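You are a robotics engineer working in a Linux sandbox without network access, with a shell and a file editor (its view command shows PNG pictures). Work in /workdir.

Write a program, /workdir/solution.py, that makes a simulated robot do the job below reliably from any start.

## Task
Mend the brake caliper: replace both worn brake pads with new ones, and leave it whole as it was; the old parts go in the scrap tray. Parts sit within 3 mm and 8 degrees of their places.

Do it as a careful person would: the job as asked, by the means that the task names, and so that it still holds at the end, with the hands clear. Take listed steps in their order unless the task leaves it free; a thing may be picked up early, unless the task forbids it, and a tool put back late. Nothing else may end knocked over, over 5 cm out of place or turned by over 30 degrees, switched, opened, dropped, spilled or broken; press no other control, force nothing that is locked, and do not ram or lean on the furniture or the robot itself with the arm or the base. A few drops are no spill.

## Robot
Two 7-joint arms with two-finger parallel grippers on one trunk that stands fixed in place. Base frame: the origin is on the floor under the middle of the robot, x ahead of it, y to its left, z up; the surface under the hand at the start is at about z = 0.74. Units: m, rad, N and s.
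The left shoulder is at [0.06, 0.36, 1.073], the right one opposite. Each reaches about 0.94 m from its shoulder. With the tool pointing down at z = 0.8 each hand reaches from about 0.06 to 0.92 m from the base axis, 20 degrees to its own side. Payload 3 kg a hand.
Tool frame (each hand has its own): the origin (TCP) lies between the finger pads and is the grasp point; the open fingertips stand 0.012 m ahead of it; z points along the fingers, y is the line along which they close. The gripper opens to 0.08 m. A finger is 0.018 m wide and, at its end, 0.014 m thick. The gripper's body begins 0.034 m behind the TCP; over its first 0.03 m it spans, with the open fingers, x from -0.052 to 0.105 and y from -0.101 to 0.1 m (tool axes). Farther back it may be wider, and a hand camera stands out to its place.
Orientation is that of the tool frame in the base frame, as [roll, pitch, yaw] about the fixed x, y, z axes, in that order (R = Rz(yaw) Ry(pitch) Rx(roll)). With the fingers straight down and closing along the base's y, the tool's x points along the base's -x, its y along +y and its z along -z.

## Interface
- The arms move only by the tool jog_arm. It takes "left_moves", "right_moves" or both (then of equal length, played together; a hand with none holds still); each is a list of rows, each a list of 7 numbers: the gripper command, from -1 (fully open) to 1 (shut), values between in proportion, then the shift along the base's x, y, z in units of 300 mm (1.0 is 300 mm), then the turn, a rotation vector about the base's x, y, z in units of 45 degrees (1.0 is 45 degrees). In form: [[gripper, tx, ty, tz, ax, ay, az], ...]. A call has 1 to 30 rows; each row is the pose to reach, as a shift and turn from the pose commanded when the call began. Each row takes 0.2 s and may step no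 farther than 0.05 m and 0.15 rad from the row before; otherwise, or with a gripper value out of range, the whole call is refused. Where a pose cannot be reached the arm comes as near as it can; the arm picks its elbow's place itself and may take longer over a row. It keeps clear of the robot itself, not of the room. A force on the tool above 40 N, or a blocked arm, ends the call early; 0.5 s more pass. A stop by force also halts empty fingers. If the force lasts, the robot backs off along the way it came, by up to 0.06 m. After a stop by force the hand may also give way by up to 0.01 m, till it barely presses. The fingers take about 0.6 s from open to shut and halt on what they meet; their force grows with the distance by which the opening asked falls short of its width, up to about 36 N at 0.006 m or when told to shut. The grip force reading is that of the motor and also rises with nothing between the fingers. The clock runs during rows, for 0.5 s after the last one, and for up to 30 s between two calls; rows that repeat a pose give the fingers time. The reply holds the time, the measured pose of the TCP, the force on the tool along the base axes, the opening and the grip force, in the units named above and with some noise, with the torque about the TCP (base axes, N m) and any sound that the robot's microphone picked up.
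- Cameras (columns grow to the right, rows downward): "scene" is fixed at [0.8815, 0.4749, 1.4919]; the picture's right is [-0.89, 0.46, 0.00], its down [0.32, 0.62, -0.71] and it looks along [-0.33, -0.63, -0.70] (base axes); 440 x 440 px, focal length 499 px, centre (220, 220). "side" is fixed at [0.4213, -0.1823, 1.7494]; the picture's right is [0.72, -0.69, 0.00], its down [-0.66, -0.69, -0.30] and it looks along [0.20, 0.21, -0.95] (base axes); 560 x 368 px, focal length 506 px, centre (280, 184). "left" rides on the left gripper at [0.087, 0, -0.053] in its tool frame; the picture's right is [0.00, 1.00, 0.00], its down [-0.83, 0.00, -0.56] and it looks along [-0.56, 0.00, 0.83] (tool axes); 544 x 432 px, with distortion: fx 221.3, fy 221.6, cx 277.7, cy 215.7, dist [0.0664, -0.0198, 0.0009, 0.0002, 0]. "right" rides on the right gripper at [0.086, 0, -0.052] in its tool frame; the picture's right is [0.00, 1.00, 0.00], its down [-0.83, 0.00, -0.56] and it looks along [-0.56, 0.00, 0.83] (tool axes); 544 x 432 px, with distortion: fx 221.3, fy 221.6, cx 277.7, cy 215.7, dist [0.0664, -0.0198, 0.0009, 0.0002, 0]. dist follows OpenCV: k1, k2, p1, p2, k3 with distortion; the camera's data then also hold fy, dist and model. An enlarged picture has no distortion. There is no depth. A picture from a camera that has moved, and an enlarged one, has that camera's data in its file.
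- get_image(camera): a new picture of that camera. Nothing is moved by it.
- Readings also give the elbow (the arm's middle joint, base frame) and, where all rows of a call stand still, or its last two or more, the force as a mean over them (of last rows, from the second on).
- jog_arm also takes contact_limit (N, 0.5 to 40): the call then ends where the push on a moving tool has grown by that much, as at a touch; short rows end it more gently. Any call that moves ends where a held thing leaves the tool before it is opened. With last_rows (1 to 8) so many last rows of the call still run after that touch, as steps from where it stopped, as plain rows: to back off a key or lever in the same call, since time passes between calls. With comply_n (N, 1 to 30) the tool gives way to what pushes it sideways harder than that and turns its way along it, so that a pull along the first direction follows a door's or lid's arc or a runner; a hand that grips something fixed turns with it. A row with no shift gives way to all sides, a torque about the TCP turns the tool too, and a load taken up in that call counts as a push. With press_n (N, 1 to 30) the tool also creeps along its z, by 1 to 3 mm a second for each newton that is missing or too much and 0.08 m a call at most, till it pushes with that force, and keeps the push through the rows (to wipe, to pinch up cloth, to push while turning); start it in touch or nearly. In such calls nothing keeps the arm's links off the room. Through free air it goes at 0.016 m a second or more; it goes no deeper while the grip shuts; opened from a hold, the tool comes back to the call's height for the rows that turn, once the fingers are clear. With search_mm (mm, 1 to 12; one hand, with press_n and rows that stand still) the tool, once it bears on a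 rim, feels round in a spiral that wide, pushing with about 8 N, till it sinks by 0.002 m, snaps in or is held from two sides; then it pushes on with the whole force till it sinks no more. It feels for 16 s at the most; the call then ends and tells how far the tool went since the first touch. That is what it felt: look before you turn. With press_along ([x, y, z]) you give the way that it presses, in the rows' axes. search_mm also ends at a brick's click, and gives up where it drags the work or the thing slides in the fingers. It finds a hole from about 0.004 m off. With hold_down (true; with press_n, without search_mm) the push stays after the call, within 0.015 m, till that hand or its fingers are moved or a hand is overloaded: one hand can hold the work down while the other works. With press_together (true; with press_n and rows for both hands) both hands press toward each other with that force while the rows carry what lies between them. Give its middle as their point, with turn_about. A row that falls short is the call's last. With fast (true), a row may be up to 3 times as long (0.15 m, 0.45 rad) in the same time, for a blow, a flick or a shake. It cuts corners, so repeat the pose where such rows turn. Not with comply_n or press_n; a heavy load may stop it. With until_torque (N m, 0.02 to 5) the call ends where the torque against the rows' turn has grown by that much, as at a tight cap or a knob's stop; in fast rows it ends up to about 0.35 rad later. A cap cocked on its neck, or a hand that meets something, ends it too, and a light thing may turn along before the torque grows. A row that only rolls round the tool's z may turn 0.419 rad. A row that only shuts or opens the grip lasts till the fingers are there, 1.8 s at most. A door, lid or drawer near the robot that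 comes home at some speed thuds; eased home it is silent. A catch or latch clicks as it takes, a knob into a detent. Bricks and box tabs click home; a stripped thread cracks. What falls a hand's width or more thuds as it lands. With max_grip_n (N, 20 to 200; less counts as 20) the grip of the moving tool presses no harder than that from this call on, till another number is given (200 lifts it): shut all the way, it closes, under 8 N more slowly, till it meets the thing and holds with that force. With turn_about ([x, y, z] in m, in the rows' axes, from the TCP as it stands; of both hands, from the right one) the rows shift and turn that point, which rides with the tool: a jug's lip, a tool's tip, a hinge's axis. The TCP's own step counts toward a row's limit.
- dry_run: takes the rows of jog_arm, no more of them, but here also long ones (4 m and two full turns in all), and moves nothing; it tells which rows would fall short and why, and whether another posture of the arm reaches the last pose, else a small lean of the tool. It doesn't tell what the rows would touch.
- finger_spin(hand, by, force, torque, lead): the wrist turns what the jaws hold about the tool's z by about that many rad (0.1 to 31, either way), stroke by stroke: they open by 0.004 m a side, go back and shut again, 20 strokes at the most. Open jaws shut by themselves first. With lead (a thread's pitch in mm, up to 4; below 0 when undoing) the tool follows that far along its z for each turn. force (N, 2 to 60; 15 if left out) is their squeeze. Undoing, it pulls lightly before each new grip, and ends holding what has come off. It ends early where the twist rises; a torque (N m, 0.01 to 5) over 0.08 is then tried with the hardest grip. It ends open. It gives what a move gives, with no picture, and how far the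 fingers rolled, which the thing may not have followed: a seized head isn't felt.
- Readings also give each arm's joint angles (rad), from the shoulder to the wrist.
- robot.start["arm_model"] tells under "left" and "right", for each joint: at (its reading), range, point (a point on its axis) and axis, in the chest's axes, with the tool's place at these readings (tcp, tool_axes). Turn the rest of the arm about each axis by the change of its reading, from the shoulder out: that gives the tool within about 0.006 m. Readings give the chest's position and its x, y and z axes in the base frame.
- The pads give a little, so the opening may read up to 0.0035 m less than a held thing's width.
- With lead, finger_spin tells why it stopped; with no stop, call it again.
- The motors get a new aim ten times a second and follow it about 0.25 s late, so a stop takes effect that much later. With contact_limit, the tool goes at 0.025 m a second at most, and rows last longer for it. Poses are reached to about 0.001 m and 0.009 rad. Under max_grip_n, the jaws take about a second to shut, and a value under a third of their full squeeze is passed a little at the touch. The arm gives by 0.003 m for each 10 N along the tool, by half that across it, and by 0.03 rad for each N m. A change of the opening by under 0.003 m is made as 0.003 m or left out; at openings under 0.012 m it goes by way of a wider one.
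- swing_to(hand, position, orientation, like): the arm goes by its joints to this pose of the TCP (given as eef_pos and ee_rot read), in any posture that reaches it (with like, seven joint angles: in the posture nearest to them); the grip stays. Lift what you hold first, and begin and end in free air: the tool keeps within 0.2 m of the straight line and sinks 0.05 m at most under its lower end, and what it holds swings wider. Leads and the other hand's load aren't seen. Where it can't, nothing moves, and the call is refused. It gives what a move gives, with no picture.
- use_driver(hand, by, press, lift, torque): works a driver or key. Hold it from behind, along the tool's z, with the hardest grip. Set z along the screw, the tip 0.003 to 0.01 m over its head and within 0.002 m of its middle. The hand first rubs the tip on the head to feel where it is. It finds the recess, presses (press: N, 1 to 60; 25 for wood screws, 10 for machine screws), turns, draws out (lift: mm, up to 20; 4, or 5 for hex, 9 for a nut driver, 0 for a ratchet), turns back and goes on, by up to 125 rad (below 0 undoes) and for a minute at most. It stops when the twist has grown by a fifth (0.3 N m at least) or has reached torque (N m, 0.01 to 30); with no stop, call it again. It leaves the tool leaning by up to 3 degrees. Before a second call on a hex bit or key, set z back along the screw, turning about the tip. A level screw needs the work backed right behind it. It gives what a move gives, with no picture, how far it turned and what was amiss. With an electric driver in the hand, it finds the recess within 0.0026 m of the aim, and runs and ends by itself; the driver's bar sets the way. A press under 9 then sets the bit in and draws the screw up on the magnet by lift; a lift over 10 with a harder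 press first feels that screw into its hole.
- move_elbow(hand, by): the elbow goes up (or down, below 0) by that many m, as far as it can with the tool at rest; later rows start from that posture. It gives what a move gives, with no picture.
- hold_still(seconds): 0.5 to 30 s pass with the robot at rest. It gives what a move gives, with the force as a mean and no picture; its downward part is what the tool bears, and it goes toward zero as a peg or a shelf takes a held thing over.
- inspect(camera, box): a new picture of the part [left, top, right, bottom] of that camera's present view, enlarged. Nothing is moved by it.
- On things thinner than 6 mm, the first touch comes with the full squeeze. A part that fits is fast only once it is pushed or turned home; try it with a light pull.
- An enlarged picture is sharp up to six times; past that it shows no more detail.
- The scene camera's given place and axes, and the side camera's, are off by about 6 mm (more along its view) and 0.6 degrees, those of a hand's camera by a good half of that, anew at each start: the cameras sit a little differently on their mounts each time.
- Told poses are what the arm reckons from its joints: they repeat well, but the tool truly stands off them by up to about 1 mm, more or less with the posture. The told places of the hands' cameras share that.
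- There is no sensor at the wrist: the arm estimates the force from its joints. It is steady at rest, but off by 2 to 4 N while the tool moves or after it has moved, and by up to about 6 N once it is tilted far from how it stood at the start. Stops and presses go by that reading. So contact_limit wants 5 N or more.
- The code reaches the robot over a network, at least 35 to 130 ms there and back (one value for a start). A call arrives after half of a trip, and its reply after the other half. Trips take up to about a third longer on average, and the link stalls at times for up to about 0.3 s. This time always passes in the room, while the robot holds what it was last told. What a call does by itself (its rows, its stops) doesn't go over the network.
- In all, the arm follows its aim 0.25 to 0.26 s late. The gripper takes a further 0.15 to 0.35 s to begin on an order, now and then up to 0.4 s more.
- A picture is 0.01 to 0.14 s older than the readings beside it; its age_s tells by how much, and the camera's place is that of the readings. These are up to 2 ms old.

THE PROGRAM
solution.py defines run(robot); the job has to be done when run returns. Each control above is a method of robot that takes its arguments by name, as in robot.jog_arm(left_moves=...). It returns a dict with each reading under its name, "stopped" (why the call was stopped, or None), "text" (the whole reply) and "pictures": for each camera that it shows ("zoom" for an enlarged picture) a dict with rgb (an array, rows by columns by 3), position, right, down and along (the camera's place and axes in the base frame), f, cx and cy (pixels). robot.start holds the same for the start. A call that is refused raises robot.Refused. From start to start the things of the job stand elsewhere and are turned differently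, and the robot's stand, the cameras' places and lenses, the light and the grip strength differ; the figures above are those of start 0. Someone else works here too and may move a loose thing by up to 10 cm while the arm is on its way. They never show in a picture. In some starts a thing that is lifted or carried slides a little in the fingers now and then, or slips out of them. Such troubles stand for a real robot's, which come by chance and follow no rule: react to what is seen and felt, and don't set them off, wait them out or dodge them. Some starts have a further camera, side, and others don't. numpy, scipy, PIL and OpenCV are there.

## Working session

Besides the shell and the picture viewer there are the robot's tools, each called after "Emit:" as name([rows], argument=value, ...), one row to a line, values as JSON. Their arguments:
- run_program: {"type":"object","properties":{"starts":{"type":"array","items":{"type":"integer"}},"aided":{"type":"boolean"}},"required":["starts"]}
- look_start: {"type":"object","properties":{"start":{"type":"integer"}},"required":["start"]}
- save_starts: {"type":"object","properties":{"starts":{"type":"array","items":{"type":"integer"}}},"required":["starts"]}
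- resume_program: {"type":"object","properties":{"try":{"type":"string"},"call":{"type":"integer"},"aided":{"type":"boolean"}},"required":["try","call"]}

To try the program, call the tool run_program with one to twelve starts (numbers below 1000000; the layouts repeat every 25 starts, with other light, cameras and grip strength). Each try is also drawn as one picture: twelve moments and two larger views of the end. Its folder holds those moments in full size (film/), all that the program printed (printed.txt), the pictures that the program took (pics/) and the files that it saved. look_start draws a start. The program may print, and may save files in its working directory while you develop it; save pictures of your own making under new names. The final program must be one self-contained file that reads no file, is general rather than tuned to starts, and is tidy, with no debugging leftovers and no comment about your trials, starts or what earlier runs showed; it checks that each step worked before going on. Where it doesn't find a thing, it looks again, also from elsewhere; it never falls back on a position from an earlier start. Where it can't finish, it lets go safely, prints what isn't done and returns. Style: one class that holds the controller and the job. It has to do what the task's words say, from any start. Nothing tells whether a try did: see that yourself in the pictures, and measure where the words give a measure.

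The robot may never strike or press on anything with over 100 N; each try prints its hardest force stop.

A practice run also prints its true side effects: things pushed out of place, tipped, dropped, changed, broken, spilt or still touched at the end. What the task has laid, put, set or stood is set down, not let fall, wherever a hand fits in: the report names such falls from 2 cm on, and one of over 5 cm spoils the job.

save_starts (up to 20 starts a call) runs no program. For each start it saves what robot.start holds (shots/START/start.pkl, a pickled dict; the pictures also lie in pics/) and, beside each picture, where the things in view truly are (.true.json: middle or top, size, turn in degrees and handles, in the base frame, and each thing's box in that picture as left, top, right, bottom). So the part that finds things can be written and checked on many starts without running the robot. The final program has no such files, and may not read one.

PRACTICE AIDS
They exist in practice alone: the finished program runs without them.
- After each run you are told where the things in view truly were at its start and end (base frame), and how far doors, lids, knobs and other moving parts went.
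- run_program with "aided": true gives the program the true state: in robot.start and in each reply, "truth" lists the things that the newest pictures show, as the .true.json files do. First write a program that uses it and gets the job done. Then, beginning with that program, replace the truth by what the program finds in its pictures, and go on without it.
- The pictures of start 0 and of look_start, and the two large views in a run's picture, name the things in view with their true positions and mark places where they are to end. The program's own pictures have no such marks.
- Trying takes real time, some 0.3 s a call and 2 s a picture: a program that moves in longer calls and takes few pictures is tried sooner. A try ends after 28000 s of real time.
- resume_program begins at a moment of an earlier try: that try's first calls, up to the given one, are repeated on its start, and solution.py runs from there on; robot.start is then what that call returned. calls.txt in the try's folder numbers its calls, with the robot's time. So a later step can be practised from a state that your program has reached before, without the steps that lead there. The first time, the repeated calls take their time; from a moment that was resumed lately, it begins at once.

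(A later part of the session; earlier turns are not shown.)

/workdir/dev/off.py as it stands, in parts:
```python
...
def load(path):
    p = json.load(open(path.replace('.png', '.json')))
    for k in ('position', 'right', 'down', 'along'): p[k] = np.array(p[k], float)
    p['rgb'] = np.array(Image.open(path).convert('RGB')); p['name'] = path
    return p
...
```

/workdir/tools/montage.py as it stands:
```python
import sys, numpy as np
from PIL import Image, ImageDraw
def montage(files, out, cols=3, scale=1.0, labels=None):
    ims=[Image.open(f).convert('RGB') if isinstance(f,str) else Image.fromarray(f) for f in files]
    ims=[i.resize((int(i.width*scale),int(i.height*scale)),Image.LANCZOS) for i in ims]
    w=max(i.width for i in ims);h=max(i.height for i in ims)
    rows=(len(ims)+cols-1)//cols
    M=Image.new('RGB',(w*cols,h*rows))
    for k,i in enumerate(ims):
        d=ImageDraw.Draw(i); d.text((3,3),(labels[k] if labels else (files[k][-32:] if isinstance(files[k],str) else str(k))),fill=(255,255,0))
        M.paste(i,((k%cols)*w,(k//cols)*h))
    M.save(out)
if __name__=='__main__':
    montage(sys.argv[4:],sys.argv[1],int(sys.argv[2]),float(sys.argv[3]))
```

```bash
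cd /workdir && cat > dev/edge.py <<'EOF'
"""offline edge fitting, all lengths in mm"""
from off import *
from scipy.spatial import ConvexHull
def T(p=(0,0,0), r=(0,0,0)):
    M = np.eye(4); M[:3,:3] = Rot.from_rotvec(np.radians(r)).as_matrix(); M[:3,3] = p; return M
def TR(p, R):
    M = np.eye(4); M[:3,:3] = R; M[:3,3] = p; return M
def ap(M, P): return P @ M[:3,:3].T + M[:3,3]
inv = np.linalg.inv
def campose(p):
    R = np.stack([p['right'], p['down'], p['along']], 1); U,_,V = np.linalg.svd(R)
    return TR(np.array(p['position'])*1000, U@V)
def pix(p, X):
    x, y = X[...,0]/X[...,2], X[...,1]/X[...,2]
    if 'dist' in p:
        k1,k2,p1,p2,k3 = p['dist']; r2 = x*x+y*y; g = 1+k1*r2+k2*r2**2+k3*r2**3
        x, y = x*g+2*p1*x*y+p2*(r2+2*x*x), y*g+p1*(r2+2*y*y)+2*p2*x*y
    return np.stack([p['f']*x+p['cx']+OFF, p.get('fy',p['f'])*y+p['cy']+OFF], -1)
OFF = -0.5
def prism(poly, lo, hi, axis):
    poly = np.array(poly, float)
    return np.concatenate([np.insert(poly, axis, v, 1) for v in (lo, hi)])
def ngon(r, n, c=(0,0), ph=0):
    a = np.radians(ph) + 2*np.pi*np.arange(n)/n
    return np.stack([c[0]+r*np.cos(a), c[1]+r*np.sin(a)], 1)
def rrect(a, b, r, n=5):
    t = np.linspace(0, np.pi/2, n); q = np.stack([a-r+r*np.cos(t), b-r+r*np.sin(t)], 1)
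    return np.concatenate([q*s for s in ((1,1),(-1,1),(-1,-1),(1,-1))])
def box(x0,x1,y0,y1,z0,z1): return np.array([(x,y,z) for x in (x0,x1) for y in (y0,y1) for z in (z0,z1)], float)
def mir(half): 
    half = np.array(half, float); return np.concatenate([half, half[::-1]*(-1,1)])
class Body:
    def __init__(s, solids, step=1.0):
        """solids: list of (points, crease angle or None for silhouette only or 'hide')"""
        s.planes = []; I=[]; J=[]; t=[]; N1=[]; N2=[]; cr=[]; own=[]; eid=[]; base=0; e=0
        for k,(P,c) in enumerate(solids):
            h = ConvexHull(P); s.planes.append(np.unique(h.equations.round(5), axis=0))
            if c != 'hide':
                for f,(tri,nb) in enumerate(zip(h.simplices,h.neighbors)):
                    for m,g in enumerate(nb):
                        n1,n2 = h.equations[f,:3],h.equations[g,:3]
                        if g<f or n1@n2>0.9995: continue
                        a,b = np.delete(tri,m); L=np.linalg.norm(P[a]-P[b])
                        if L<0.6: continue
                        n = max(1,int(L/step)); e+=1
                        for u in (np.arange(n)+.5)/n:
                            I.append(base+a);J.append(base+b);t.append(u);N1.append(n1);N2.append(n2);own.append(k);eid.append(e)
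                            cr.append(c is not None and n1@n2<np.cos(np.radians(c)))
            base += len(P)
        s.I,s.J,s.t,s.N1,s.N2,s.cr,s.own,s.eid = map(np.array,(I,J,t,N1,N2,cr,own,eid))
        if len(s.I)==0: return
        s.P,s.D = s.points(solids)
        keep = np.ones(len(s.P),bool)
        for k,pl in enumerate(s.planes):
            keep &= ~(((s.P@pl[:,:3].T+pl[:,3]).max(1)<0.02)&(s.own!=k))
        s.keep = keep
    def points(s, solids):
        V = np.concatenate([p for p,_ in solids]); D = V[s.J]-V[s.I]
        return V[s.I]+D*s.t[:,None], D/np.linalg.norm(D,axis=1)[:,None]
    def hides(s, P, eye, grow):
        hid = np.zeros(len(P),bool); d = eye-P
        for pl in s.planes:
            a = P@pl[:,:3].T+pl[:,3]-grow; b = d@pl[:,:3].T
            with np.errstate(all='ignore'): t=-a/b
            lo = np.where(b<0,t,0).max(1).clip(0); hi=np.where(b>0,t,1).min(1).clip(None,1)
            hid |= lo<hi
        return hid
    def visible(s, eye):
        v = eye-s.P; v/=np.linalg.norm(v,axis=1)[:,None]
        a,b = (s.N1*v).sum(1),(s.N2*v).sum(1)
        m = s.keep&((a*b<0)|(s.cr&(a>.15)&(b>.15)))
        idx = np.nonzero(m)[0]
        return idx[~s.hides(s.P[idx],eye,-0.03)]
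def feat(p):
    if 'feat' not in p: p['feat'] = cv2.GaussianBlur(np.sqrt(p['rgb'].astype(np.float32)+4),(0,0),0.7)
    return p['feat']
def match(p, uv, tan, R):
    nrm = np.stack([-tan[:,1],tan[:,0]],1); R=int(np.ceil(R))+1
    s = np.arange(-R-1,R+2); k=np.arange(-3,4)
    G = (uv[:,None,None]+s[None,:,None,None]*nrm[:,None,None]+k[None,None,:,None]*tan[:,None,None]).astype(np.float32)
    pr = cv2.remap(feat(p),G[...,0].reshape(len(uv),-1),G[...,1].reshape(len(uv),-1),cv2.INTER_LINEAR,borderMode=cv2.BORDER_REPLICATE).reshape(len(uv),len(s),len(k),3).mean(2)
    g = np.linalg.norm(pr[:,2:]-pr[:,:-2],axis=2)/2; s=s[1:-1]
    pk = (g[:,1:-1]>=g[:,2:])&(g[:,1:-1]>g[:,:-2])
    sc = pk*np.sqrt(g[:,1:-1])*np.exp(-0.5*(s[1:-1]/(0.6*R))**2)
    j = sc.argmax(1)+1; i=np.arange(len(uv)); a,b,c=g[i,j-1],g[i,j],g[i,j+1]
    off = s[j]+0.5*(a-c)/np.minimum(a-2*b+c,-1e-6)
    w = np.clip((b-0.08)/0.4,0,1)*(sc.max(1)>0)
    return np.where(w>0,off,0), nrm, w
def solve(views, x0, prior, geom, place, radii=(2,1,.6,.4,.4), draw=None, verbose=True, step=1.0):
    """x0: dict; geom(name,x)->solids ; place(view,x)->{name: pose in camera frame}"""
    keys=list(x0); x=np.array([x0[k] for k in keys],float); xs=x.copy(); sg=np.array([prior.get(k,5.0) for k in keys])
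    D=lambda x: dict(zip(keys,x))
    for rad in radii:
        bodies={}; obs=[]
        for v in views:
            pl=place(v,D(x))
            for n in pl:
                if n not in bodies: bodies[n]=Body(geom(n,D(x)),step)
            for n,M in pl.items():
                B=bodies[n]
                if len(B.I)==0 or n in v.get('skip',()): continue
                idx=B.visible(inv(M)[:3,3]); X=ap(M,B.P[idx]); ok=X[:,2]>20
                for n2,M2 in pl.items():
                    if n2!=n: ok&=~bodies[n2].hides(ap(inv(M2),X),inv(M2)[:3,3],0.3)
                uv=pix(v['pic'],X); H,W=v['pic']['rgb'].shape[:2]
                ok&=(uv>6).all(1)&(uv[:,0]<W-6)&(uv[:,1]<H-6)
                idx,X,uv=idx[ok],X[ok],uv[ok]
                if len(idx)<3: continue
                tan=pix(v['pic'],X+0.1*B.D[idx]@M[:3,:3].T)-uv; tan/=np.linalg.norm(tan,axis=1)[:,None]
                sc=v['pic']['f']/np.median(X[:,2])
                off,nrm,w=match(v['pic'],uv,tan,max(2,rad*sc))
                obs.append((v,n,idx,uv+off[:,None]*nrm,nrm,w,sc))
        def res(x):
            d=D(x); P={n:B.points(geom(n,d))[0] for n,B in bodies.items() if len(B.I)}; pl={}; out=[]
            for v,n,idx,m,nrm,w,sc in obs:
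                if id(v) not in pl: pl[id(v)]=place(v,d)
                out.append(((pix(v['pic'],ap(pl[id(v)][n],P[n][idx]))-m)*nrm).sum(1)/sc)
            return np.concatenate(out)
        w0=np.concatenate([o[5] for o in obs]); r=res(x)
        J=np.stack([(res(x+1e-3*e)-r)/1e-3 for e in np.eye(len(x))],1); dx=np.zeros(len(x))
        for it in range(8):
            e=r+J@dx; w=w0/(1+(e/(0.3*rad))**2)**2/0.3**2
            A=J.T@(J*w[:,None])+np.diag(1/sg**2); dx=np.linalg.solve(A,-J.T@(w*r)-(x-xs)/sg**2)
        x=x+dx; e=res(x)
    if verbose: print('n',len(e),'med',np.median(np.abs(e[w0>.3])).round(3),'in.15',(np.abs(e[w0>.3])<.15).mean().round(2))
    sd=np.sqrt(np.diag(inv(A)))
    if draw is not None:
        k=0; d=D(x)
        for v,n,idx,m,nrm,w,sc in obs:
            im=draw.setdefault(id(v),cv2.resize(((v['pic']['rgb']/255.)**.7*255).astype(np.uint8),None,fx=2,fy=2,interpolation=cv2.INTER_CUBIC))
            uv=pix(v['pic'],ap(place(v,d)[n],bodies[n].points(geom(n,d))[0][idx]))
            for (a,b),ww,ee in zip(uv,w,e[k:k+len(idx)]):
                cv2.circle(im,(int((a*2+.5)*16),int((b*2+.5)*16)),16,(0,255,0) if ww>.1 and abs(ee)<.15 else (255,0,0) if ww>.1 else (0,200,255),-1,cv2.LINE_AA,4)
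            k+=len(idx)
    return D(x),D(sd)
def fmt(d, keys=None): return ' '.join('%s=%.2f'%(k,v) for k,v in d.items() if keys is None or k.startswith(keys))
NOM = TR([87,0,-53], np.stack([[0,1,0],[-np.cos(np.radians(34.2)),0,-np.sin(np.radians(34.2))],[-np.sin(np.radians(34.2)),0,np.cos(np.radians(34.2))]],1))
def six(x,p): return T([x[p+k] for k in 'xyz'],[x[p+k] for k in 'abc'])
EOF
cat > /tmp/a.py <<'EOF'
import sys; sys.path[:0]=['/workdir/dev','/workdir/tools']
from edge import *
from montage import montage
def geom(n,x):
    S=[(prism(ngon(x['br'],6,(sx*x['bx'],sy*x['by']),x['bph']),x['pz']+.05,x['bz'],2),50) for sx in(-1,1) for sy in (-1,1)]
    S+=[(prism(rrect(x['px'],x['py'],x['pr']),-70,x['pz'],2),'hide')]
    S+=[(box(-50,50,-45,45,-50,1),'hide'),(box(-42,42,-31,31,0,36),'hide'),(box(-12,8,-66,66,-64,-25),'hide')]
    return S
G=dict(br=4.5,bx=45,by=70,bph=0,pz=-64,bz=-61,px=55,py=80,pr=8)
for st in (0,5,10):
  data=pickle.load(open(f'runs/014_start{st}/cal.pkl','rb'))
  for h in ('right','left'):
    views=[dict(pic=d['zoom'],tool=TR(d['pose'][0]*1000,d['pose'][1]),C=d['C']*1000) for d in data if d['h']==h and 'w' not in d]
    for hyp in ('cam','tool'):
        def place(v,x):
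            cam=(campose(v['pic'])@inv(NOM) if hyp=='cam' else v['tool'])@six(x,'e')@NOM
            return {'cal':inv(cam)@T(v['C']+[x['cx'],x['cy'],x['cz']],[0,0,x['cc']])}
        x0=dict(G,**{'e'+k:0 for k in 'xyzabc'},cx=0,cy=0,cz=0,cc=0)
        pr={k:1e-3 for k in G}; pr.update(ex=3,ey=3,ez=3,ea=.4,eb=.4,ec=.4,cx=1,cy=1,cz=1,cc=.3,bph=30,br=1,bz=1,pz=1)
        dr={}
        x,sd=solve(views,x0,pr,geom,place,radii=(4,3,2,1.5,1,.6,.6),draw=dr)
        print(st,h,hyp,fmt(x,('e','c','b','pz')))
        if st==0 and h=='right' and hyp=='cam': montage(list(dr.values())[:6],'pics/m.png',3,0.55)
EOF
time python3 /tmp/a.py
```

```text
n 771 med 0.374 in.15 0.29
0 right cam br=3.70 bx=45.00 by=70.00 bph=26.30 pz=-61.49 bz=-61.31 ex=2.06 ey=0.54 ez=-0.15 ea=0.27 eb=-0.55 ec=0.04 cx=-0.93 cy=1.52 cz=2.21 cc=-0.07
n 780 med 0.431 in.15 0.3
0 right tool br=3.93 bx=45.00 by=70.00 bph=22.94 pz=-61.68 bz=-61.49 ex=0.28 ey=0.12 ez=1.53 ea=0.09 eb=-0.43 ec=-0.11 cx=-0.74 cy=0.81 cz=1.83 cc=0.05
n 1026 med 0.34 in.15 0.31
0 left cam br=2.65 bx=45.00 by=70.00 bph=25.44 pz=-64.61 bz=-59.45 ex=0.06 ey=-0.71 ez=1.12 ea=0.16 eb=-0.49 ec=0.05 cx=-0.13 cy=0.75 cz=0.94 cc=0.30
n 739 med 0.374 in.15 0.29
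0 left tool br=3.41 bx=45.00 by=70.00 bph=22.63 pz=-62.29 bz=-61.86 ex=-0.83 ey=-2.02 ez=4.17 ea=-0.26 eb=-0.51 ec=0.24 cx=-0.06 cy=0.34 cz=0.85 cc=0.17
n 699 med 0.424 in.15 0.26
5 right cam br=2.94 bx=45.00 by=70.00 bph=-20.72 pz=-63.24 bz=-60.58 ex=-2.67 ey=-0.69 ez=0.25 ea=0.10 eb=-0.28 ec=-0.02 cx=1.02 cy=-0.95 cz=1.19 cc=0.36
n 887 med 0.352 in.15 0.29
5 right tool br=3.95 bx=45.00 by=70.00 bph=-4.93 pz=-62.59 bz=-61.15 ex=-1.63 ey=-3.83 ez=-0.60 ea=-0.34 eb=-0.29 ec=0.07 cx=1.27 cy=-2.64 cz=1.26 cc=0.88
n 986 med 0.425 in.15 0.23
5 left cam br=3.83 bx=45.00 by=70.00 bph=-13.26 pz=-63.62 bz=-60.71 ex=3.22 ey=-2.90 ez=1.26 ea=-0.63 eb=-0.97 ec=-0.14 cx=0.35 cy=-0.14 cz=0.67 cc=-0.07
n 893 med 0.453 in.15 0.23
5 left tool br=3.47 bx=45.00 by=70.00 bph=12.37 pz=-62.70 bz=-60.95 ex=2.33 ey=-0.69 ez=0.31 ea=-0.08 eb=-0.80 ec=0.22 cx=-0.19 cy=0.27 cz=1.35 cc=-0.25
n 894 med 0.415 in.15 0.28
10 right cam br=3.27 bx=45.00 by=70.00 bph=-19.85 pz=-62.55 bz=-61.35 ex=1.67 ey=1.95 ez=-0.70 ea=0.62 eb=-0.32 ec=0.02 cx=-1.25 cy=-1.08 cz=1.10 cc=0.32
n 1044 med 0.27 in.15 0.4
10 right tool br=4.04 bx=45.00 by=70.00 bph=-29.69 pz=-62.01 bz=-61.82 ex=-0.25 ey=3.37 ez=-0.77 ea=0.48 eb=-0.26 ec=-0.08 cx=-0.33 cy=0.43 cz=1.16 cc=-0.15
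n 610 med 0.471 in.15 0.23
10 left cam br=2.61 bx=45.00 by=70.00 bph=-23.72 pz=-62.83 bz=-60.91 ex=0.99 ey=-0.39 ez=-0.03 ea=-0.32 eb=-0.45 ec=-0.32 cx=-0.11 cy=0.03 cz=1.27 cc=-0.23
n 1052 med 0.447 in.15 0.27
10 left tool br=3.12 bx=45.00 by=70.00 bph=-24.55 pz=-63.36 bz=-60.16 ex=1.47 ey=1.84 ez=2.85 ea=0.50 eb=-1.00 ec=-0.46 cx=-0.96 cy=0.49 cz=1.47 cc=0.42
real	0m5.964s
user	0m5.500s
sys	0m0.589s
```

View /workdir/pics/m.png

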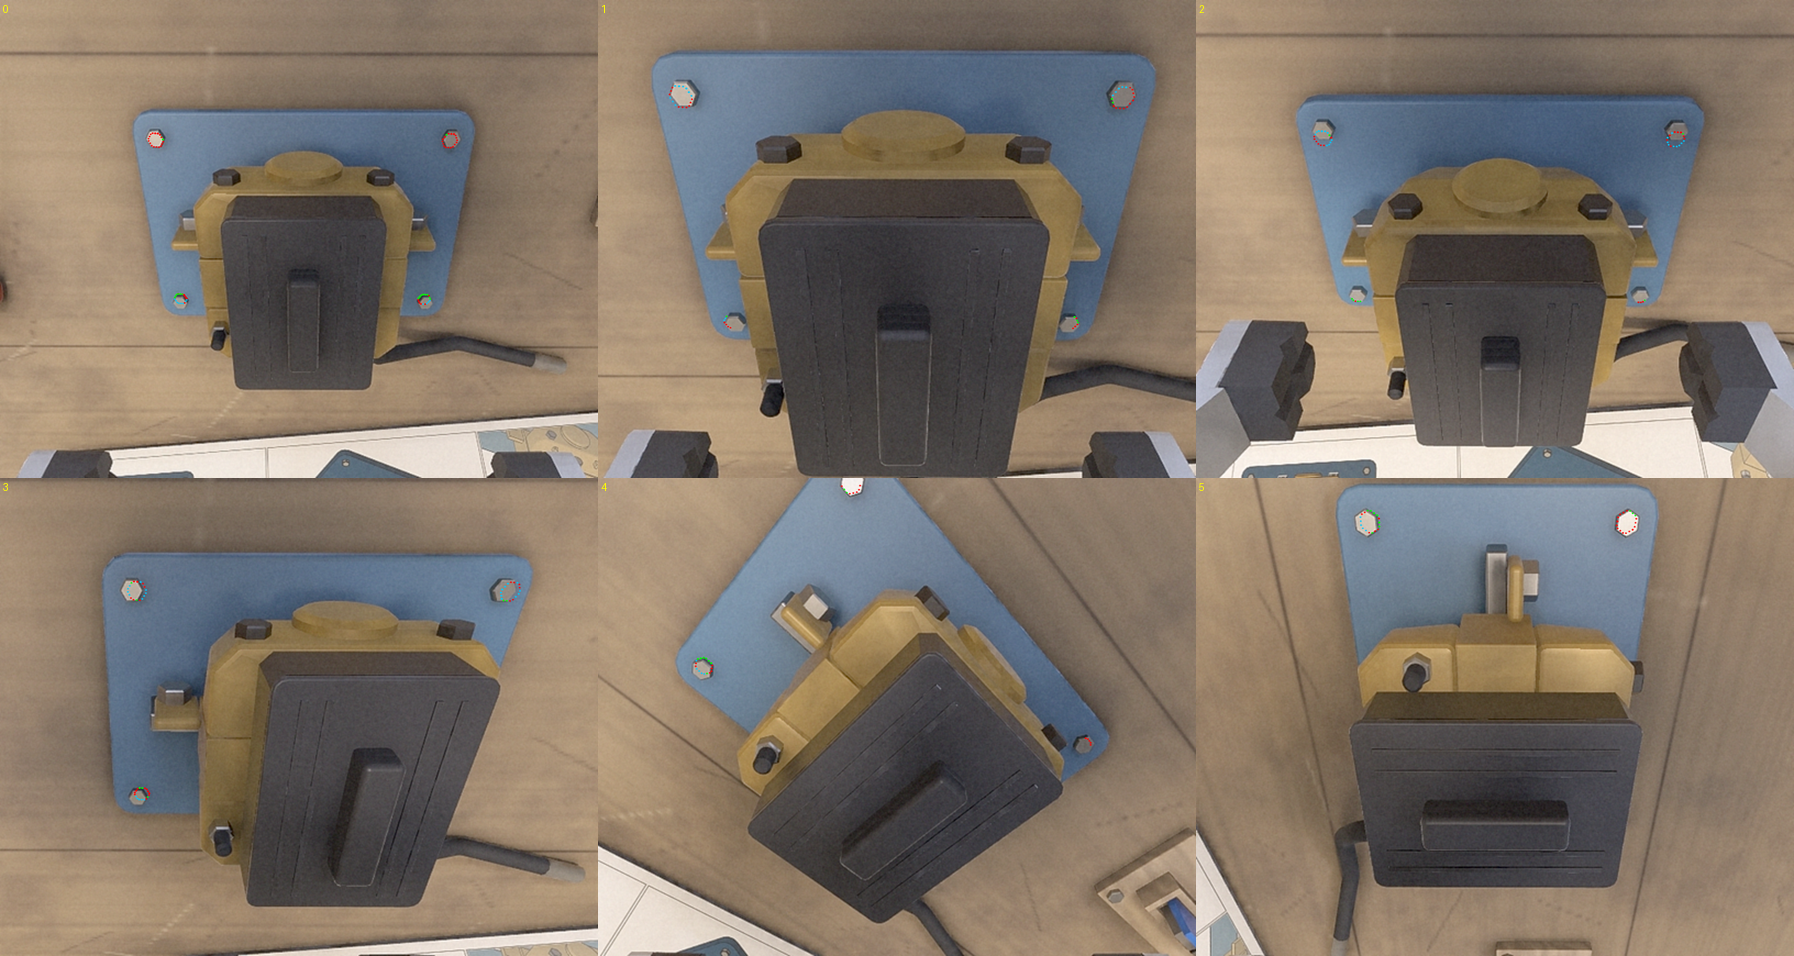

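```bash
cd /workdir; ls; ls runs dev tools shots; cat dev/base.py; cat dev/edge.py; cat dev/off.py
```

```text
dev
pics
runs
shots
solution.py
start0
tools
dev:
__pycache__
base.py
edge.py
off.py

runs:
002_start0
003_start2
004_start0
005_start0
006_start0
007_start0
008_start0
009_start0
010_start0
011_start0
012_start0
013_start0
014_start0
014_start10
014_start5

shots:
0
1
10
11
2
3
4
5
6
7
8
9

tools:
montage.py
import numpy as np, cv2, pickle, os, time
from scipy.spatial.transform import Rotation as Rot
np.set_printoptions(precision=4, suppress=True, linewidth=200)
DOWN = np.diag([-1.0, 1.0, -1.0])
def rz(d): return Rot.from_euler('z', d, degrees=True).as_matrix()
def ry(d): return Rot.from_euler('y', d, degrees=True).as_matrix()
def rx(d): return Rot.from_euler('x', d, degrees=True).as_matrix()
class Ctl:
    verbose = False
    def __init__(s, robot):
        s.robot = robot; s.last = robot.start; s.cmd = {}; s.grip = {}
        s.n = 0
        for h in ('left', 'right'):
            s.cmd[h] = s.pose(h)
            s.grip[h] = -1.0 if s.last[h+'_finger_force'] < 3 and s.last[h+'_grip_width'] > .078 else (1.0 if s.last[h+'_finger_force'] > 8 else 1-s.last[h+'_grip_width']/.04)
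    def pose(s, h):
        return np.array(s.last[h+'_eef_pos']), Rot.from_euler('xyz', s.last[h+'_ee_rot']).as_matrix()
    def show(s, h, tag=''):
        r = s.last
        print(tag, h, 't', r['clock'], 'p', r[h+'_eef_pos'], 'r', r[h+'_ee_rot'], 'F', r[h+'_contact_force'], 'M', r[h+'_moment'], 'w', r[h+'_grip_width'], 'g', r[h+'_finger_force'], 'STOP' if r['stopped'] else '', r['stopped'] or '', 'q', r[h+'_joint angles'] if s.verbose else '', 'cmd-meas', (s.cmd[h][0]-s.pose(h)[0])*1000)
        extra = [l for l in r['text'].split('\n') if not l.startswith(('left_', 'right_', 'clock', 'chest', 'left joints allow', 'right joints allow'))]
        if extra: print('    ', extra)
    def move(s, h, p=None, R=None, width=None, step=0.04, hold=0, tag='', **kw):
        p0, R0 = s.cmd[h]
        p = p0 if p is None else np.array(p, float); R = R0 if R is None else R
        if width is not None: s.grip[h] = float(np.clip(1 - width/0.04, -1, 1))
        d = p - p0; w = Rot.from_matrix(R @ R0.T).as_rotvec()
        n = max(1, int(np.ceil(max(np.linalg.norm(d)/step, np.linalg.norm(w)/0.13))))
        if n + hold > 30:
            s.move(h, p0 + d/2, Rot.from_rotvec(w/2).as_matrix() @ R0, step=step, tag=tag, **kw)
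            if s.last['stopped']: return s.last
            return s.move(h, p, R, step=step, hold=hold, tag=tag, **kw)
        rows = [[s.grip[h], *(d*k/n/0.3), *(w*k/n/(np.pi/4))] for k in list(range(1, n+1)) + [n]*hold]
        s.last = s.robot.jog_arm(**{h+'_moves': [[float(x) for x in r] for r in rows]}, **kw)
        s.cmd[h] = (p, R)
        s.show(h, tag)
        if s.last['stopped'] or 'out of reach' in s.last['text']: s.cmd[h] = s.pose(h)
        return s.last
    def settle(s, h, p, R=None, n=2):
        for i in range(n):
            pm, Rm = s.pose(h)
            e = np.array(p) - pm
            Rn = None if R is None else R @ Rm.T @ s.cmd[h][1]
            s.move(h, s.cmd[h][0] + e, Rn, tag='settle')
    def pic(s, cam):
        return s.robot.get_image(camera=cam)['pictures'][cam]
    def zoom_at(s, cam, pic, X, half):
        u, v = project(pic, np.array(X))
        H, W = pic['rgb'].shape[:2]
        hh = half*H/W
        u = np.clip(u, half, W-half); v = np.clip(v, hh, H-hh)
        return s.robot.inspect(camera=cam, box=[float(u-half), float(v-hh), float(u+half), float(v+hh)])['pictures']['zoom']
def project(pic, X):
    d = np.asarray(X) - np.array(pic['position'])
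    z = d @ np.array(pic['along']); x = d @ np.array(pic['right'])/z; y = d @ np.array(pic['down'])/z
    if 'dist' in pic:
        k1, k2, p1, p2, k3 = pic['dist']; r2 = x*x+y*y; g = 1+k1*r2+k2*r2**2+k3*r2**3
        x, y = x*g+2*p1*x*y+p2*(r2+2*x*x), y*g+p1*(r2+2*y*y)+2*p2*x*y
    return np.stack([pic['f']*x+pic['cx'], pic.get('fy', pic['f'])*y+pic['cy']], -1)

def truth(r, names=None):
    for t in r.get('truth', []):
        if 'centre' in t and t['name'] not in ('leaflet', 'scrap tray') and (names is None or any(n in t['name'] for n in names)):
            print('      T', t['name'], t['centre'], t['size'], 'yaw', t['yaw'], 'tilt', t['tilt'], t['foot_top_z'])
def view(c, h, X, yaw, pitch=0, back=0.0, up=0.06, half=70):
    R = rz(yaw) @ ry(pitch) @ DOWN
    p = np.array(X) + rz(yaw) @ np.array([-back, 0, up])
    c.move(h, p, R)
    pic = c.pic(h)
    return pic, c.zoom_at(h, pic, X, half)

def dry(c, h, poses):
    p0, R0 = c.cmd[h]
    rows = [[c.grip[h], *((np.array(p)-p0)/0.3), *(Rot.from_matrix(R @ R0.T).as_rotvec()/(np.pi/4))] for p, R in poses]
    r = c.robot.dry_run(**{h+'_moves': [[float(x) for x in r] for r in rows]})
    return r
"""offline edge fitting, all lengths in mm"""
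from off import *
from scipy.spatial import ConvexHull
def T(p=(0,0,0), r=(0,0,0)):
    M = np.eye(4); M[:3,:3] = Rot.from_rotvec(np.radians(r)).as_matrix(); M[:3,3] = p; return M
def TR(p, R):
    M = np.eye(4); M[:3,:3] = R; M[:3,3] = p; return M
def ap(M, P): return P @ M[:3,:3].T + M[:3,3]
inv = np.linalg.inv
def campose(p):
    R = np.stack([p['right'], p['down'], p['along']], 1); U,_,V = np.linalg.svd(R)
    return TR(np.array(p['position'])*1000, U@V)
def pix(p, X):
    x, y = X[...,0]/X[...,2], X[...,1]/X[...,2]
    if 'dist' in p:
        k1,k2,p1,p2,k3 = p['dist']; r2 = x*x+y*y; g = 1+k1*r2+k2*r2**2+k3*r2**3
        x, y = x*g+2*p1*x*y+p2*(r2+2*x*x), y*g+p1*(r2+2*y*y)+2*p2*x*y
    return np.stack([p['f']*x+p['cx']+OFF, p.get('fy',p['f'])*y+p['cy']+OFF], -1)
OFF = -0.5
def prism(poly, lo, hi, axis):
    poly = np.array(poly, float)
    return np.concatenate([np.insert(poly, axis, v, 1) for v in (lo, hi)])
def ngon(r, n, c=(0,0), ph=0):
    a = np.radians(ph) + 2*np.pi*np.arange(n)/n
    return np.stack([c[0]+r*np.cos(a), c[1]+r*np.sin(a)], 1)
def rrect(a, b, r, n=5):
    t = np.linspace(0, np.pi/2, n); q = np.stack([a-r+r*np.cos(t), b-r+r*np.sin(t)], 1)
    return np.concatenate([q*s for s in ((1,1),(-1,1),(-1,-1),(1,-1))])
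def box(x0,x1,y0,y1,z0,z1): return np.array([(x,y,z) for x in (x0,x1) for y in (y0,y1) for z in (z0,z1)], float)
def mir(half): 
    half = np.array(half, float); return np.concatenate([half, half[::-1]*(-1,1)])
class Body:
    def __init__(s, solids, step=1.0):
        """solids: list of (points, crease angle or None for silhouette only or 'hide')"""
        s.planes = []; I=[]; J=[]; t=[]; N1=[]; N2=[]; cr=[]; own=[]; eid=[]; base=0; e=0
        for k,(P,c) in enumerate(solids):
            h = ConvexHull(P); s.planes.append(np.unique(h.equations.round(5), axis=0))
            if c != 'hide':
                for f,(tri,nb) in enumerate(zip(h.simplices,h.neighbors)):
                    for m,g in enumerate(nb):
                        n1,n2 = h.equations[f,:3],h.equations[g,:3]
                        if g<f or n1@n2>0.9995: continue
                        a,b = np.delete(tri,m); L=np.linalg.norm(P[a]-P[b])
                        if L<0.6: continue
                        n = max(1,int(L/step)); e+=1
                        for u in (np.arange(n)+.5)/n:
                            I.append(base+a);J.append(base+b);t.append(u);N1.append(n1);N2.append(n2);own.append(k);eid.append(e)
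                            cr.append(c is not None and n1@n2<np.cos(np.radians(c)))
            base += len(P)
        s.I,s.J,s.t,s.N1,s.N2,s.cr,s.own,s.eid = map(np.array,(I,J,t,N1,N2,cr,own,eid))
        if len(s.I)==0: return
        s.P,s.D = s.points(solids)
        keep = np.ones(len(s.P),bool)
        for k,pl in enumerate(s.planes):
            keep &= ~(((s.P@pl[:,:3].T+pl[:,3]).max(1)<0.02)&(s.own!=k))
        s.keep = keep
    def points(s, solids):
        V = np.concatenate([p for p,_ in solids]); D = V[s.J]-V[s.I]
        return V[s.I]+D*s.t[:,None], D/np.linalg.norm(D,axis=1)[:,None]
    def hides(s, P, eye, grow):
        hid = np.zeros(len(P),bool); d = eye-P
        for pl in s.planes:
            a = P@pl[:,:3].T+pl[:,3]-grow; b = d@pl[:,:3].T
            with np.errstate(all='ignore'): t=-a/b
            lo = np.where(b<0,t,0).max(1).clip(0); hi=np.where(b>0,t,1).min(1).clip(None,1)
            hid |= lo<hi
        return hid
    def visible(s, eye):
        v = eye-s.P; v/=np.linalg.norm(v,axis=1)[:,None]
        a,b = (s.N1*v).sum(1),(s.N2*v).sum(1)
        m = s.keep&((a*b<0)|(s.cr&(a>.15)&(b>.15)))
        idx = np.nonzero(m)[0]
        return idx[~s.hides(s.P[idx],eye,-0.03)]
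def feat(p):
    if 'feat' not in p: p['feat'] = cv2.GaussianBlur(np.sqrt(p['rgb'].astype(np.float32)+4),(0,0),0.7)
    return p['feat']
def match(p, uv, tan, R):
    nrm = np.stack([-tan[:,1],tan[:,0]],1); R=int(np.ceil(R))+1
    s = np.arange(-R-1,R+2); k=np.arange(-3,4)
    G = (uv[:,None,None]+s[None,:,None,None]*nrm[:,None,None]+k[None,None,:,None]*tan[:,None,None]).astype(np.float32)
    pr = cv2.remap(feat(p),G[...,0].reshape(len(uv),-1),G[...,1].reshape(len(uv),-1),cv2.INTER_LINEAR,borderMode=cv2.BORDER_REPLICATE).reshape(len(uv),len(s),len(k),3).mean(2)
    g = np.linalg.norm(pr[:,2:]-pr[:,:-2],axis=2)/2; s=s[1:-1]
    pk = (g[:,1:-1]>=g[:,2:])&(g[:,1:-1]>g[:,:-2])
    sc = pk*np.sqrt(g[:,1:-1])*np.exp(-0.5*(s[1:-1]/(0.6*R))**2)
    j = sc.argmax(1)+1; i=np.arange(len(uv)); a,b,c=g[i,j-1],g[i,j],g[i,j+1]
    off = s[j]+0.5*(a-c)/np.minimum(a-2*b+c,-1e-6)
    w = np.clip((b-0.08)/0.4,0,1)*(sc.max(1)>0)
    return np.where(w>0,off,0), nrm, w
def solve(views, x0, prior, geom, place, radii=(2,1,.6,.4,.4), draw=None, verbose=True, step=1.0):
    """x0: dict; geom(name,x)->solids ; place(view,x)->{name: pose in camera frame}"""
    keys=list(x0); x=np.array([x0[k] for k in keys],float); xs=x.copy(); sg=np.array([prior.get(k,5.0) for k in keys])
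    D=lambda x: dict(zip(keys,x))
    for rad in radii:
        bodies={}; obs=[]
        for v in views:
            pl=place(v,D(x))
            for n in pl:
                if n not in bodies: bodies[n]=Body(geom(n,D(x)),step)
            for n,M in pl.items():
                B=bodies[n]
                if len(B.I)==0 or n in v.get('skip',()): continue
                idx=B.visible(inv(M)[:3,3]); X=ap(M,B.P[idx]); ok=X[:,2]>20
                for n2,M2 in pl.items():
                    if n2!=n: ok&=~bodies[n2].hides(ap(inv(M2),X),inv(M2)[:3,3],0.3)
                uv=pix(v['pic'],X); H,W=v['pic']['rgb'].shape[:2]
                ok&=(uv>6).all(1)&(uv[:,0]<W-6)&(uv[:,1]<H-6)
                idx,X,uv=idx[ok],X[ok],uv[ok]
                if len(idx)<3: continue
                tan=pix(v['pic'],X+0.1*B.D[idx]@M[:3,:3].T)-uv; tan/=np.linalg.norm(tan,axis=1)[:,None]
                sc=v['pic']['f']/np.median(X[:,2])
                off,nrm,w=match(v['pic'],uv,tan,max(2,rad*sc))
                obs.append((v,n,idx,uv+off[:,None]*nrm,nrm,w,sc))
        def res(x):
            d=D(x); P={n:B.points(geom(n,d))[0] for n,B in bodies.items() if len(B.I)}; pl={}; out=[]
            for v,n,idx,m,nrm,w,sc in obs:
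                if id(v) not in pl: pl[id(v)]=place(v,d)
                out.append(((pix(v['pic'],ap(pl[id(v)][n],P[n][idx]))-m)*nrm).sum(1)/sc)
            return np.concatenate(out)
        w0=np.concatenate([o[5] for o in obs]); r=res(x)
        J=np.stack([(res(x+1e-3*e)-r)/1e-3 for e in np.eye(len(x))],1); dx=np.zeros(len(x))
        for it in range(8):
            e=r+J@dx; w=w0/(1+(e/(0.3*rad))**2)**2/0.3**2
            A=J.T@(J*w[:,None])+np.diag(1/sg**2); dx=np.linalg.solve(A,-J.T@(w*r)-(x-xs)/sg**2)
        x=x+dx; e=res(x)
    if verbose: print('n',len(e),'med',np.median(np.abs(e[w0>.3])).round(3),'in.15',(np.abs(e[w0>.3])<.15).mean().round(2))
    sd=np.sqrt(np.diag(inv(A)))
    if draw is not None:
        k=0; d=D(x)
        for v,n,idx,m,nrm,w,sc in obs:
            im=draw.setdefault(id(v),cv2.resize(((v['pic']['rgb']/255.)**.7*255).astype(np.uint8),None,fx=2,fy=2,interpolation=cv2.INTER_CUBIC))
            uv=pix(v['pic'],ap(place(v,d)[n],bodies[n].points(geom(n,d))[0][idx]))
            for (a,b),ww,ee in zip(uv,w,e[k:k+len(idx)]):
                cv2.circle(im,(int((a*2+.5)*16),int((b*2+.5)*16)),16,(0,255,0) if ww>.1 and abs(ee)<.15 else (255,0,0) if ww>.1 else (0,200,255),-1,cv2.LINE_AA,4)
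            k+=len(idx)
    return D(x),D(sd)
def fmt(d, keys=None): return ' '.join('%s=%.2f'%(k,v) for k,v in d.items() if keys is None or k.startswith(keys))
NOM = TR([87,0,-53], np.stack([[0,1,0],[-np.cos(np.radians(34.2)),0,-np.sin(np.radians(34.2))],[-np.sin(np.radians(34.2)),0,np.cos(np.radians(34.2))]],1))
def six(x,p): return T([x[p+k] for k in 'xyz'],[x[p+k] for k in 'abc'])
import json, glob, os, numpy as np, cv2
from PIL import Image
from base import *
def load(path):
    p = json.load(open(path.replace('.png', '.json')))
    for k in ('position', 'right', 'down', 'along'): p[k] = np.array(p[k], float)
    p['rgb'] = np.array(Image.open(path).convert('RGB')); p['name'] = path
    return p
def corrected(p, e):
    q = dict(p); R = np.stack([p['right'], p['down'], p['along']], 1)
    U, _, V = np.linalg.svd(R); R = U @ V
    q['position'] = p['position'] + R @ e[:3]
    R = R @ Rot.from_rotvec(e[3:6]).as_matrix()
    q['right'], q['down'], q['along'] = R.T
    return q
def ortho(p, O, U, V, su, sv, res=0.0002, grid=0.01):
    us = np.arange(-su, su, res); vs = np.arange(-sv, sv, res)
    X = np.array(O) + us[None, :, None]*np.array(U) + vs[:, None, None]*np.array(V)
    uv = project(p, X).astype(np.float32)
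    im = cv2.remap(p['rgb'], uv[..., 0], uv[..., 1], cv2.INTER_CUBIC)
    if grid:
        ov = im.copy()
        for g in np.arange(-np.floor(su/grid), su/grid): 
            c = int(round((g*grid+su)/res)); cv2.line(ov, (c, 0), (c, len(vs)), (0, 255, 0) if g else (255,0,0), 1); cv2.putText(im, '%d' % round(g*grid*1000), (c+2, 22), 0, 0.35, (255, 255, 255))
        for g in np.arange(-np.floor(sv/grid), sv/grid):
            c = int(round((g*grid+sv)/res)); cv2.line(ov, (0, c), (len(us), c), (0, 255, 0) if g else (255,0,0), 1); cv2.putText(im, '%d' % round(g*grid*1000), (2, c-2), 0, 0.35, (255, 255, 255))
        im = cv2.addWeighted(im, 0.75, ov, 0.25, 0)
    return im
```

```bash
cd /workdir; cat solution.py; cat /tmp/a.py; cat start0/pics/000_left.json; cat shots/0/pics/*left*.true.json
```

```text
import sys, os
sys.path.insert(0, '/workdir/dev')
from base import *
def run(robot):
    c = Ctl(robot)
    T = [t for t in robot.start['truth'] if t['name'] == 'dust cover'][0]
    C = np.array(T['centre'][:2] + [0.81])
    data = []
    for h, o, sy in (('right', 'left', -1), ('left', 'right', 1)):
        c.move(o, [0.45, -0.36*sy, 1.05], DOWN)
        c.move(h, C + [-0.03, 0, 0.14], DOWN)
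        for yaw, pitch, d in ((0,0,(-0.03,0,0.14)), (0,0,(0,0,0.06)), (0,0,(-0.06,0,0.07)), (0,0,(0.0,0.06*sy,0.10)), (-45*sy,0,(0,0,0.10)), (-90*sy,0,(0,0,0.10)), (-135*sy,0,(-0.02,0,0.12)), (-45*sy,0,(-0.01,0,0.07)), (45*sy,0,(0,0,0.10)), (90*sy,0,(0,0,0.10)), (0,-20,(-0.02,0,0.12)), (0,15,(-0.1,0,0.12)), (0,0,(-0.2,0,0.02))):
            c.move(h, C + d, rz(yaw) @ ry(pitch) @ DOWN, hold=2)
            r = c.last
            pic = c.pic(h)
            z = c.zoom_at(h, pic, C + [0, 0, -0.05], 130)
            data.append(dict(h=h, pose=c.pose(h), q=r[h+'_joint angles'], full=pic, zoom=z, C=C))
            p, R = c.pose(h)
            print('   cam', R.T @ (pic['position']-p), R.T @ pic['along'], R.T @ pic['right'])
        c.move(h, C + [-0.13, 0, 0.1], DOWN)
        for w in (0.08, 0.06, 0.04, 0.02, 0.008):
            c.move(h, width=w, hold=3)
            pic = c.pic(h)
            z = c.zoom_at(h, pic, c.pose(h)[0], 60 + 1000*w)
            data.append(dict(h=h, pose=c.pose(h), w=c.last[h+'_grip_width'], full=pic, zoom=z, C=C))
        c.move(h, width=0.08)
    pickle.dump(data, open('cal.pkl', 'wb'))
import sys; sys.path[:0]=['/workdir/dev','/workdir/tools']
from edge import *
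from montage import montage
def geom(n,x):
    S=[(prism(ngon(x['br'],6,(sx*x['bx'],sy*x['by']),x['bph']),x['pz']+.05,x['bz'],2),50) for sx in(-1,1) for sy in (-1,1)]
    S+=[(prism(rrect(x['px'],x['py'],x['pr']),-70,x['pz'],2),'hide')]
    S+=[(box(-50,50,-45,45,-50,1),'hide'),(box(-42,42,-31,31,0,36),'hide'),(box(-12,8,-66,66,-64,-25),'hide')]
    return S
G=dict(br=4.5,bx=45,by=70,bph=0,pz=-64,bz=-61,px=55,py=80,pr=8)
for st in (0,5,10):
  data=pickle.load(open(f'runs/014_start{st}/cal.pkl','rb'))
  for h in ('right','left'):
    views=[dict(pic=d['zoom'],tool=TR(d['pose'][0]*1000,d['pose'][1]),C=d['C']*1000) for d in data if d['h']==h and 'w' not in d]
    for hyp in ('cam','tool'):
        def place(v,x):
            cam=(campose(v['pic'])@inv(NOM) if hyp=='cam' else v['tool'])@six(x,'e')@NOM
            return {'cal':inv(cam)@T(v['C']+[x['cx'],x['cy'],x['cz']],[0,0,x['cc']])}
        x0=dict(G,**{'e'+k:0 for k in 'xyzabc'},cx=0,cy=0,cz=0,cc=0)
        pr={k:1e-3 for k in G}; pr.update(ex=3,ey=3,ez=3,ea=.4,eb=.4,ec=.4,cx=1,cy=1,cz=1,cc=.3,bph=30,br=1,bz=1,pz=1)
        dr={}
        x,sd=solve(views,x0,pr,geom,place,radii=(4,3,2,1.5,1,.6,.6),draw=dr)
        print(st,h,hyp,fmt(x,('e','c','b','pz')))
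        if st==0 and h=='right' and hyp=='cam': montage(list(dr.values())[:6],'pics/m.png',3,0.55)
{"position": [0.4288, 0.1958, 1.1147], "right": [-0.0001, 1.0, 0.001], "down": [0.8281, -0.0005, 0.5606], "along": [0.5606, 0.0009, -0.8281], "f": 221.3, "cx": 277.7, "cy": 215.7, "fy": 221.6, "dist": [0.0664, -0.0198, 0.0009, 0.0002, 0], "model": "radial", "age_s": 0.026}{"time_s": 0.0, "things": [{"name": "new brake pad", "centre": [0.629, 0.209, 0.776], "size": [0.044, 0.009, 0.057], "yaw": -90.0, "tilt": 3, "foot_top_z": [0.748, 0.805], "box": [272, 196, 297, 213]}, {"name": "new brake pad", "centre": [0.629, 0.141, 0.776], "size": [0.044, 0.009, 0.057], "yaw": -90.0, "tilt": 3, "foot_top_z": [0.748, 0.805], "box": [232, 196, 259, 213]}, {"name": "dust cover", "centre": [0.655, -0.06, 0.828], "size": [0.062, 0.084, 0.036], "yaw": -90.0, "tilt": 0, "foot_top_z": [0.81, 0.846], "box": [79, 206, 149, 257]}, {"name": "scrap tray", "top": [0.645, -0.325, 0.744], "size": [0.164, 0.124], "yaw": -90.0}, {"name": "scrap tray", "centre": [0.645, -0.325, 0.754], "size": [0.17, 0.13, 0.028], "yaw": -90.0, "tilt": 0, "foot_top_z": [0.74, 0.768], "box": [-4, 169, 55, 238]}]}
```

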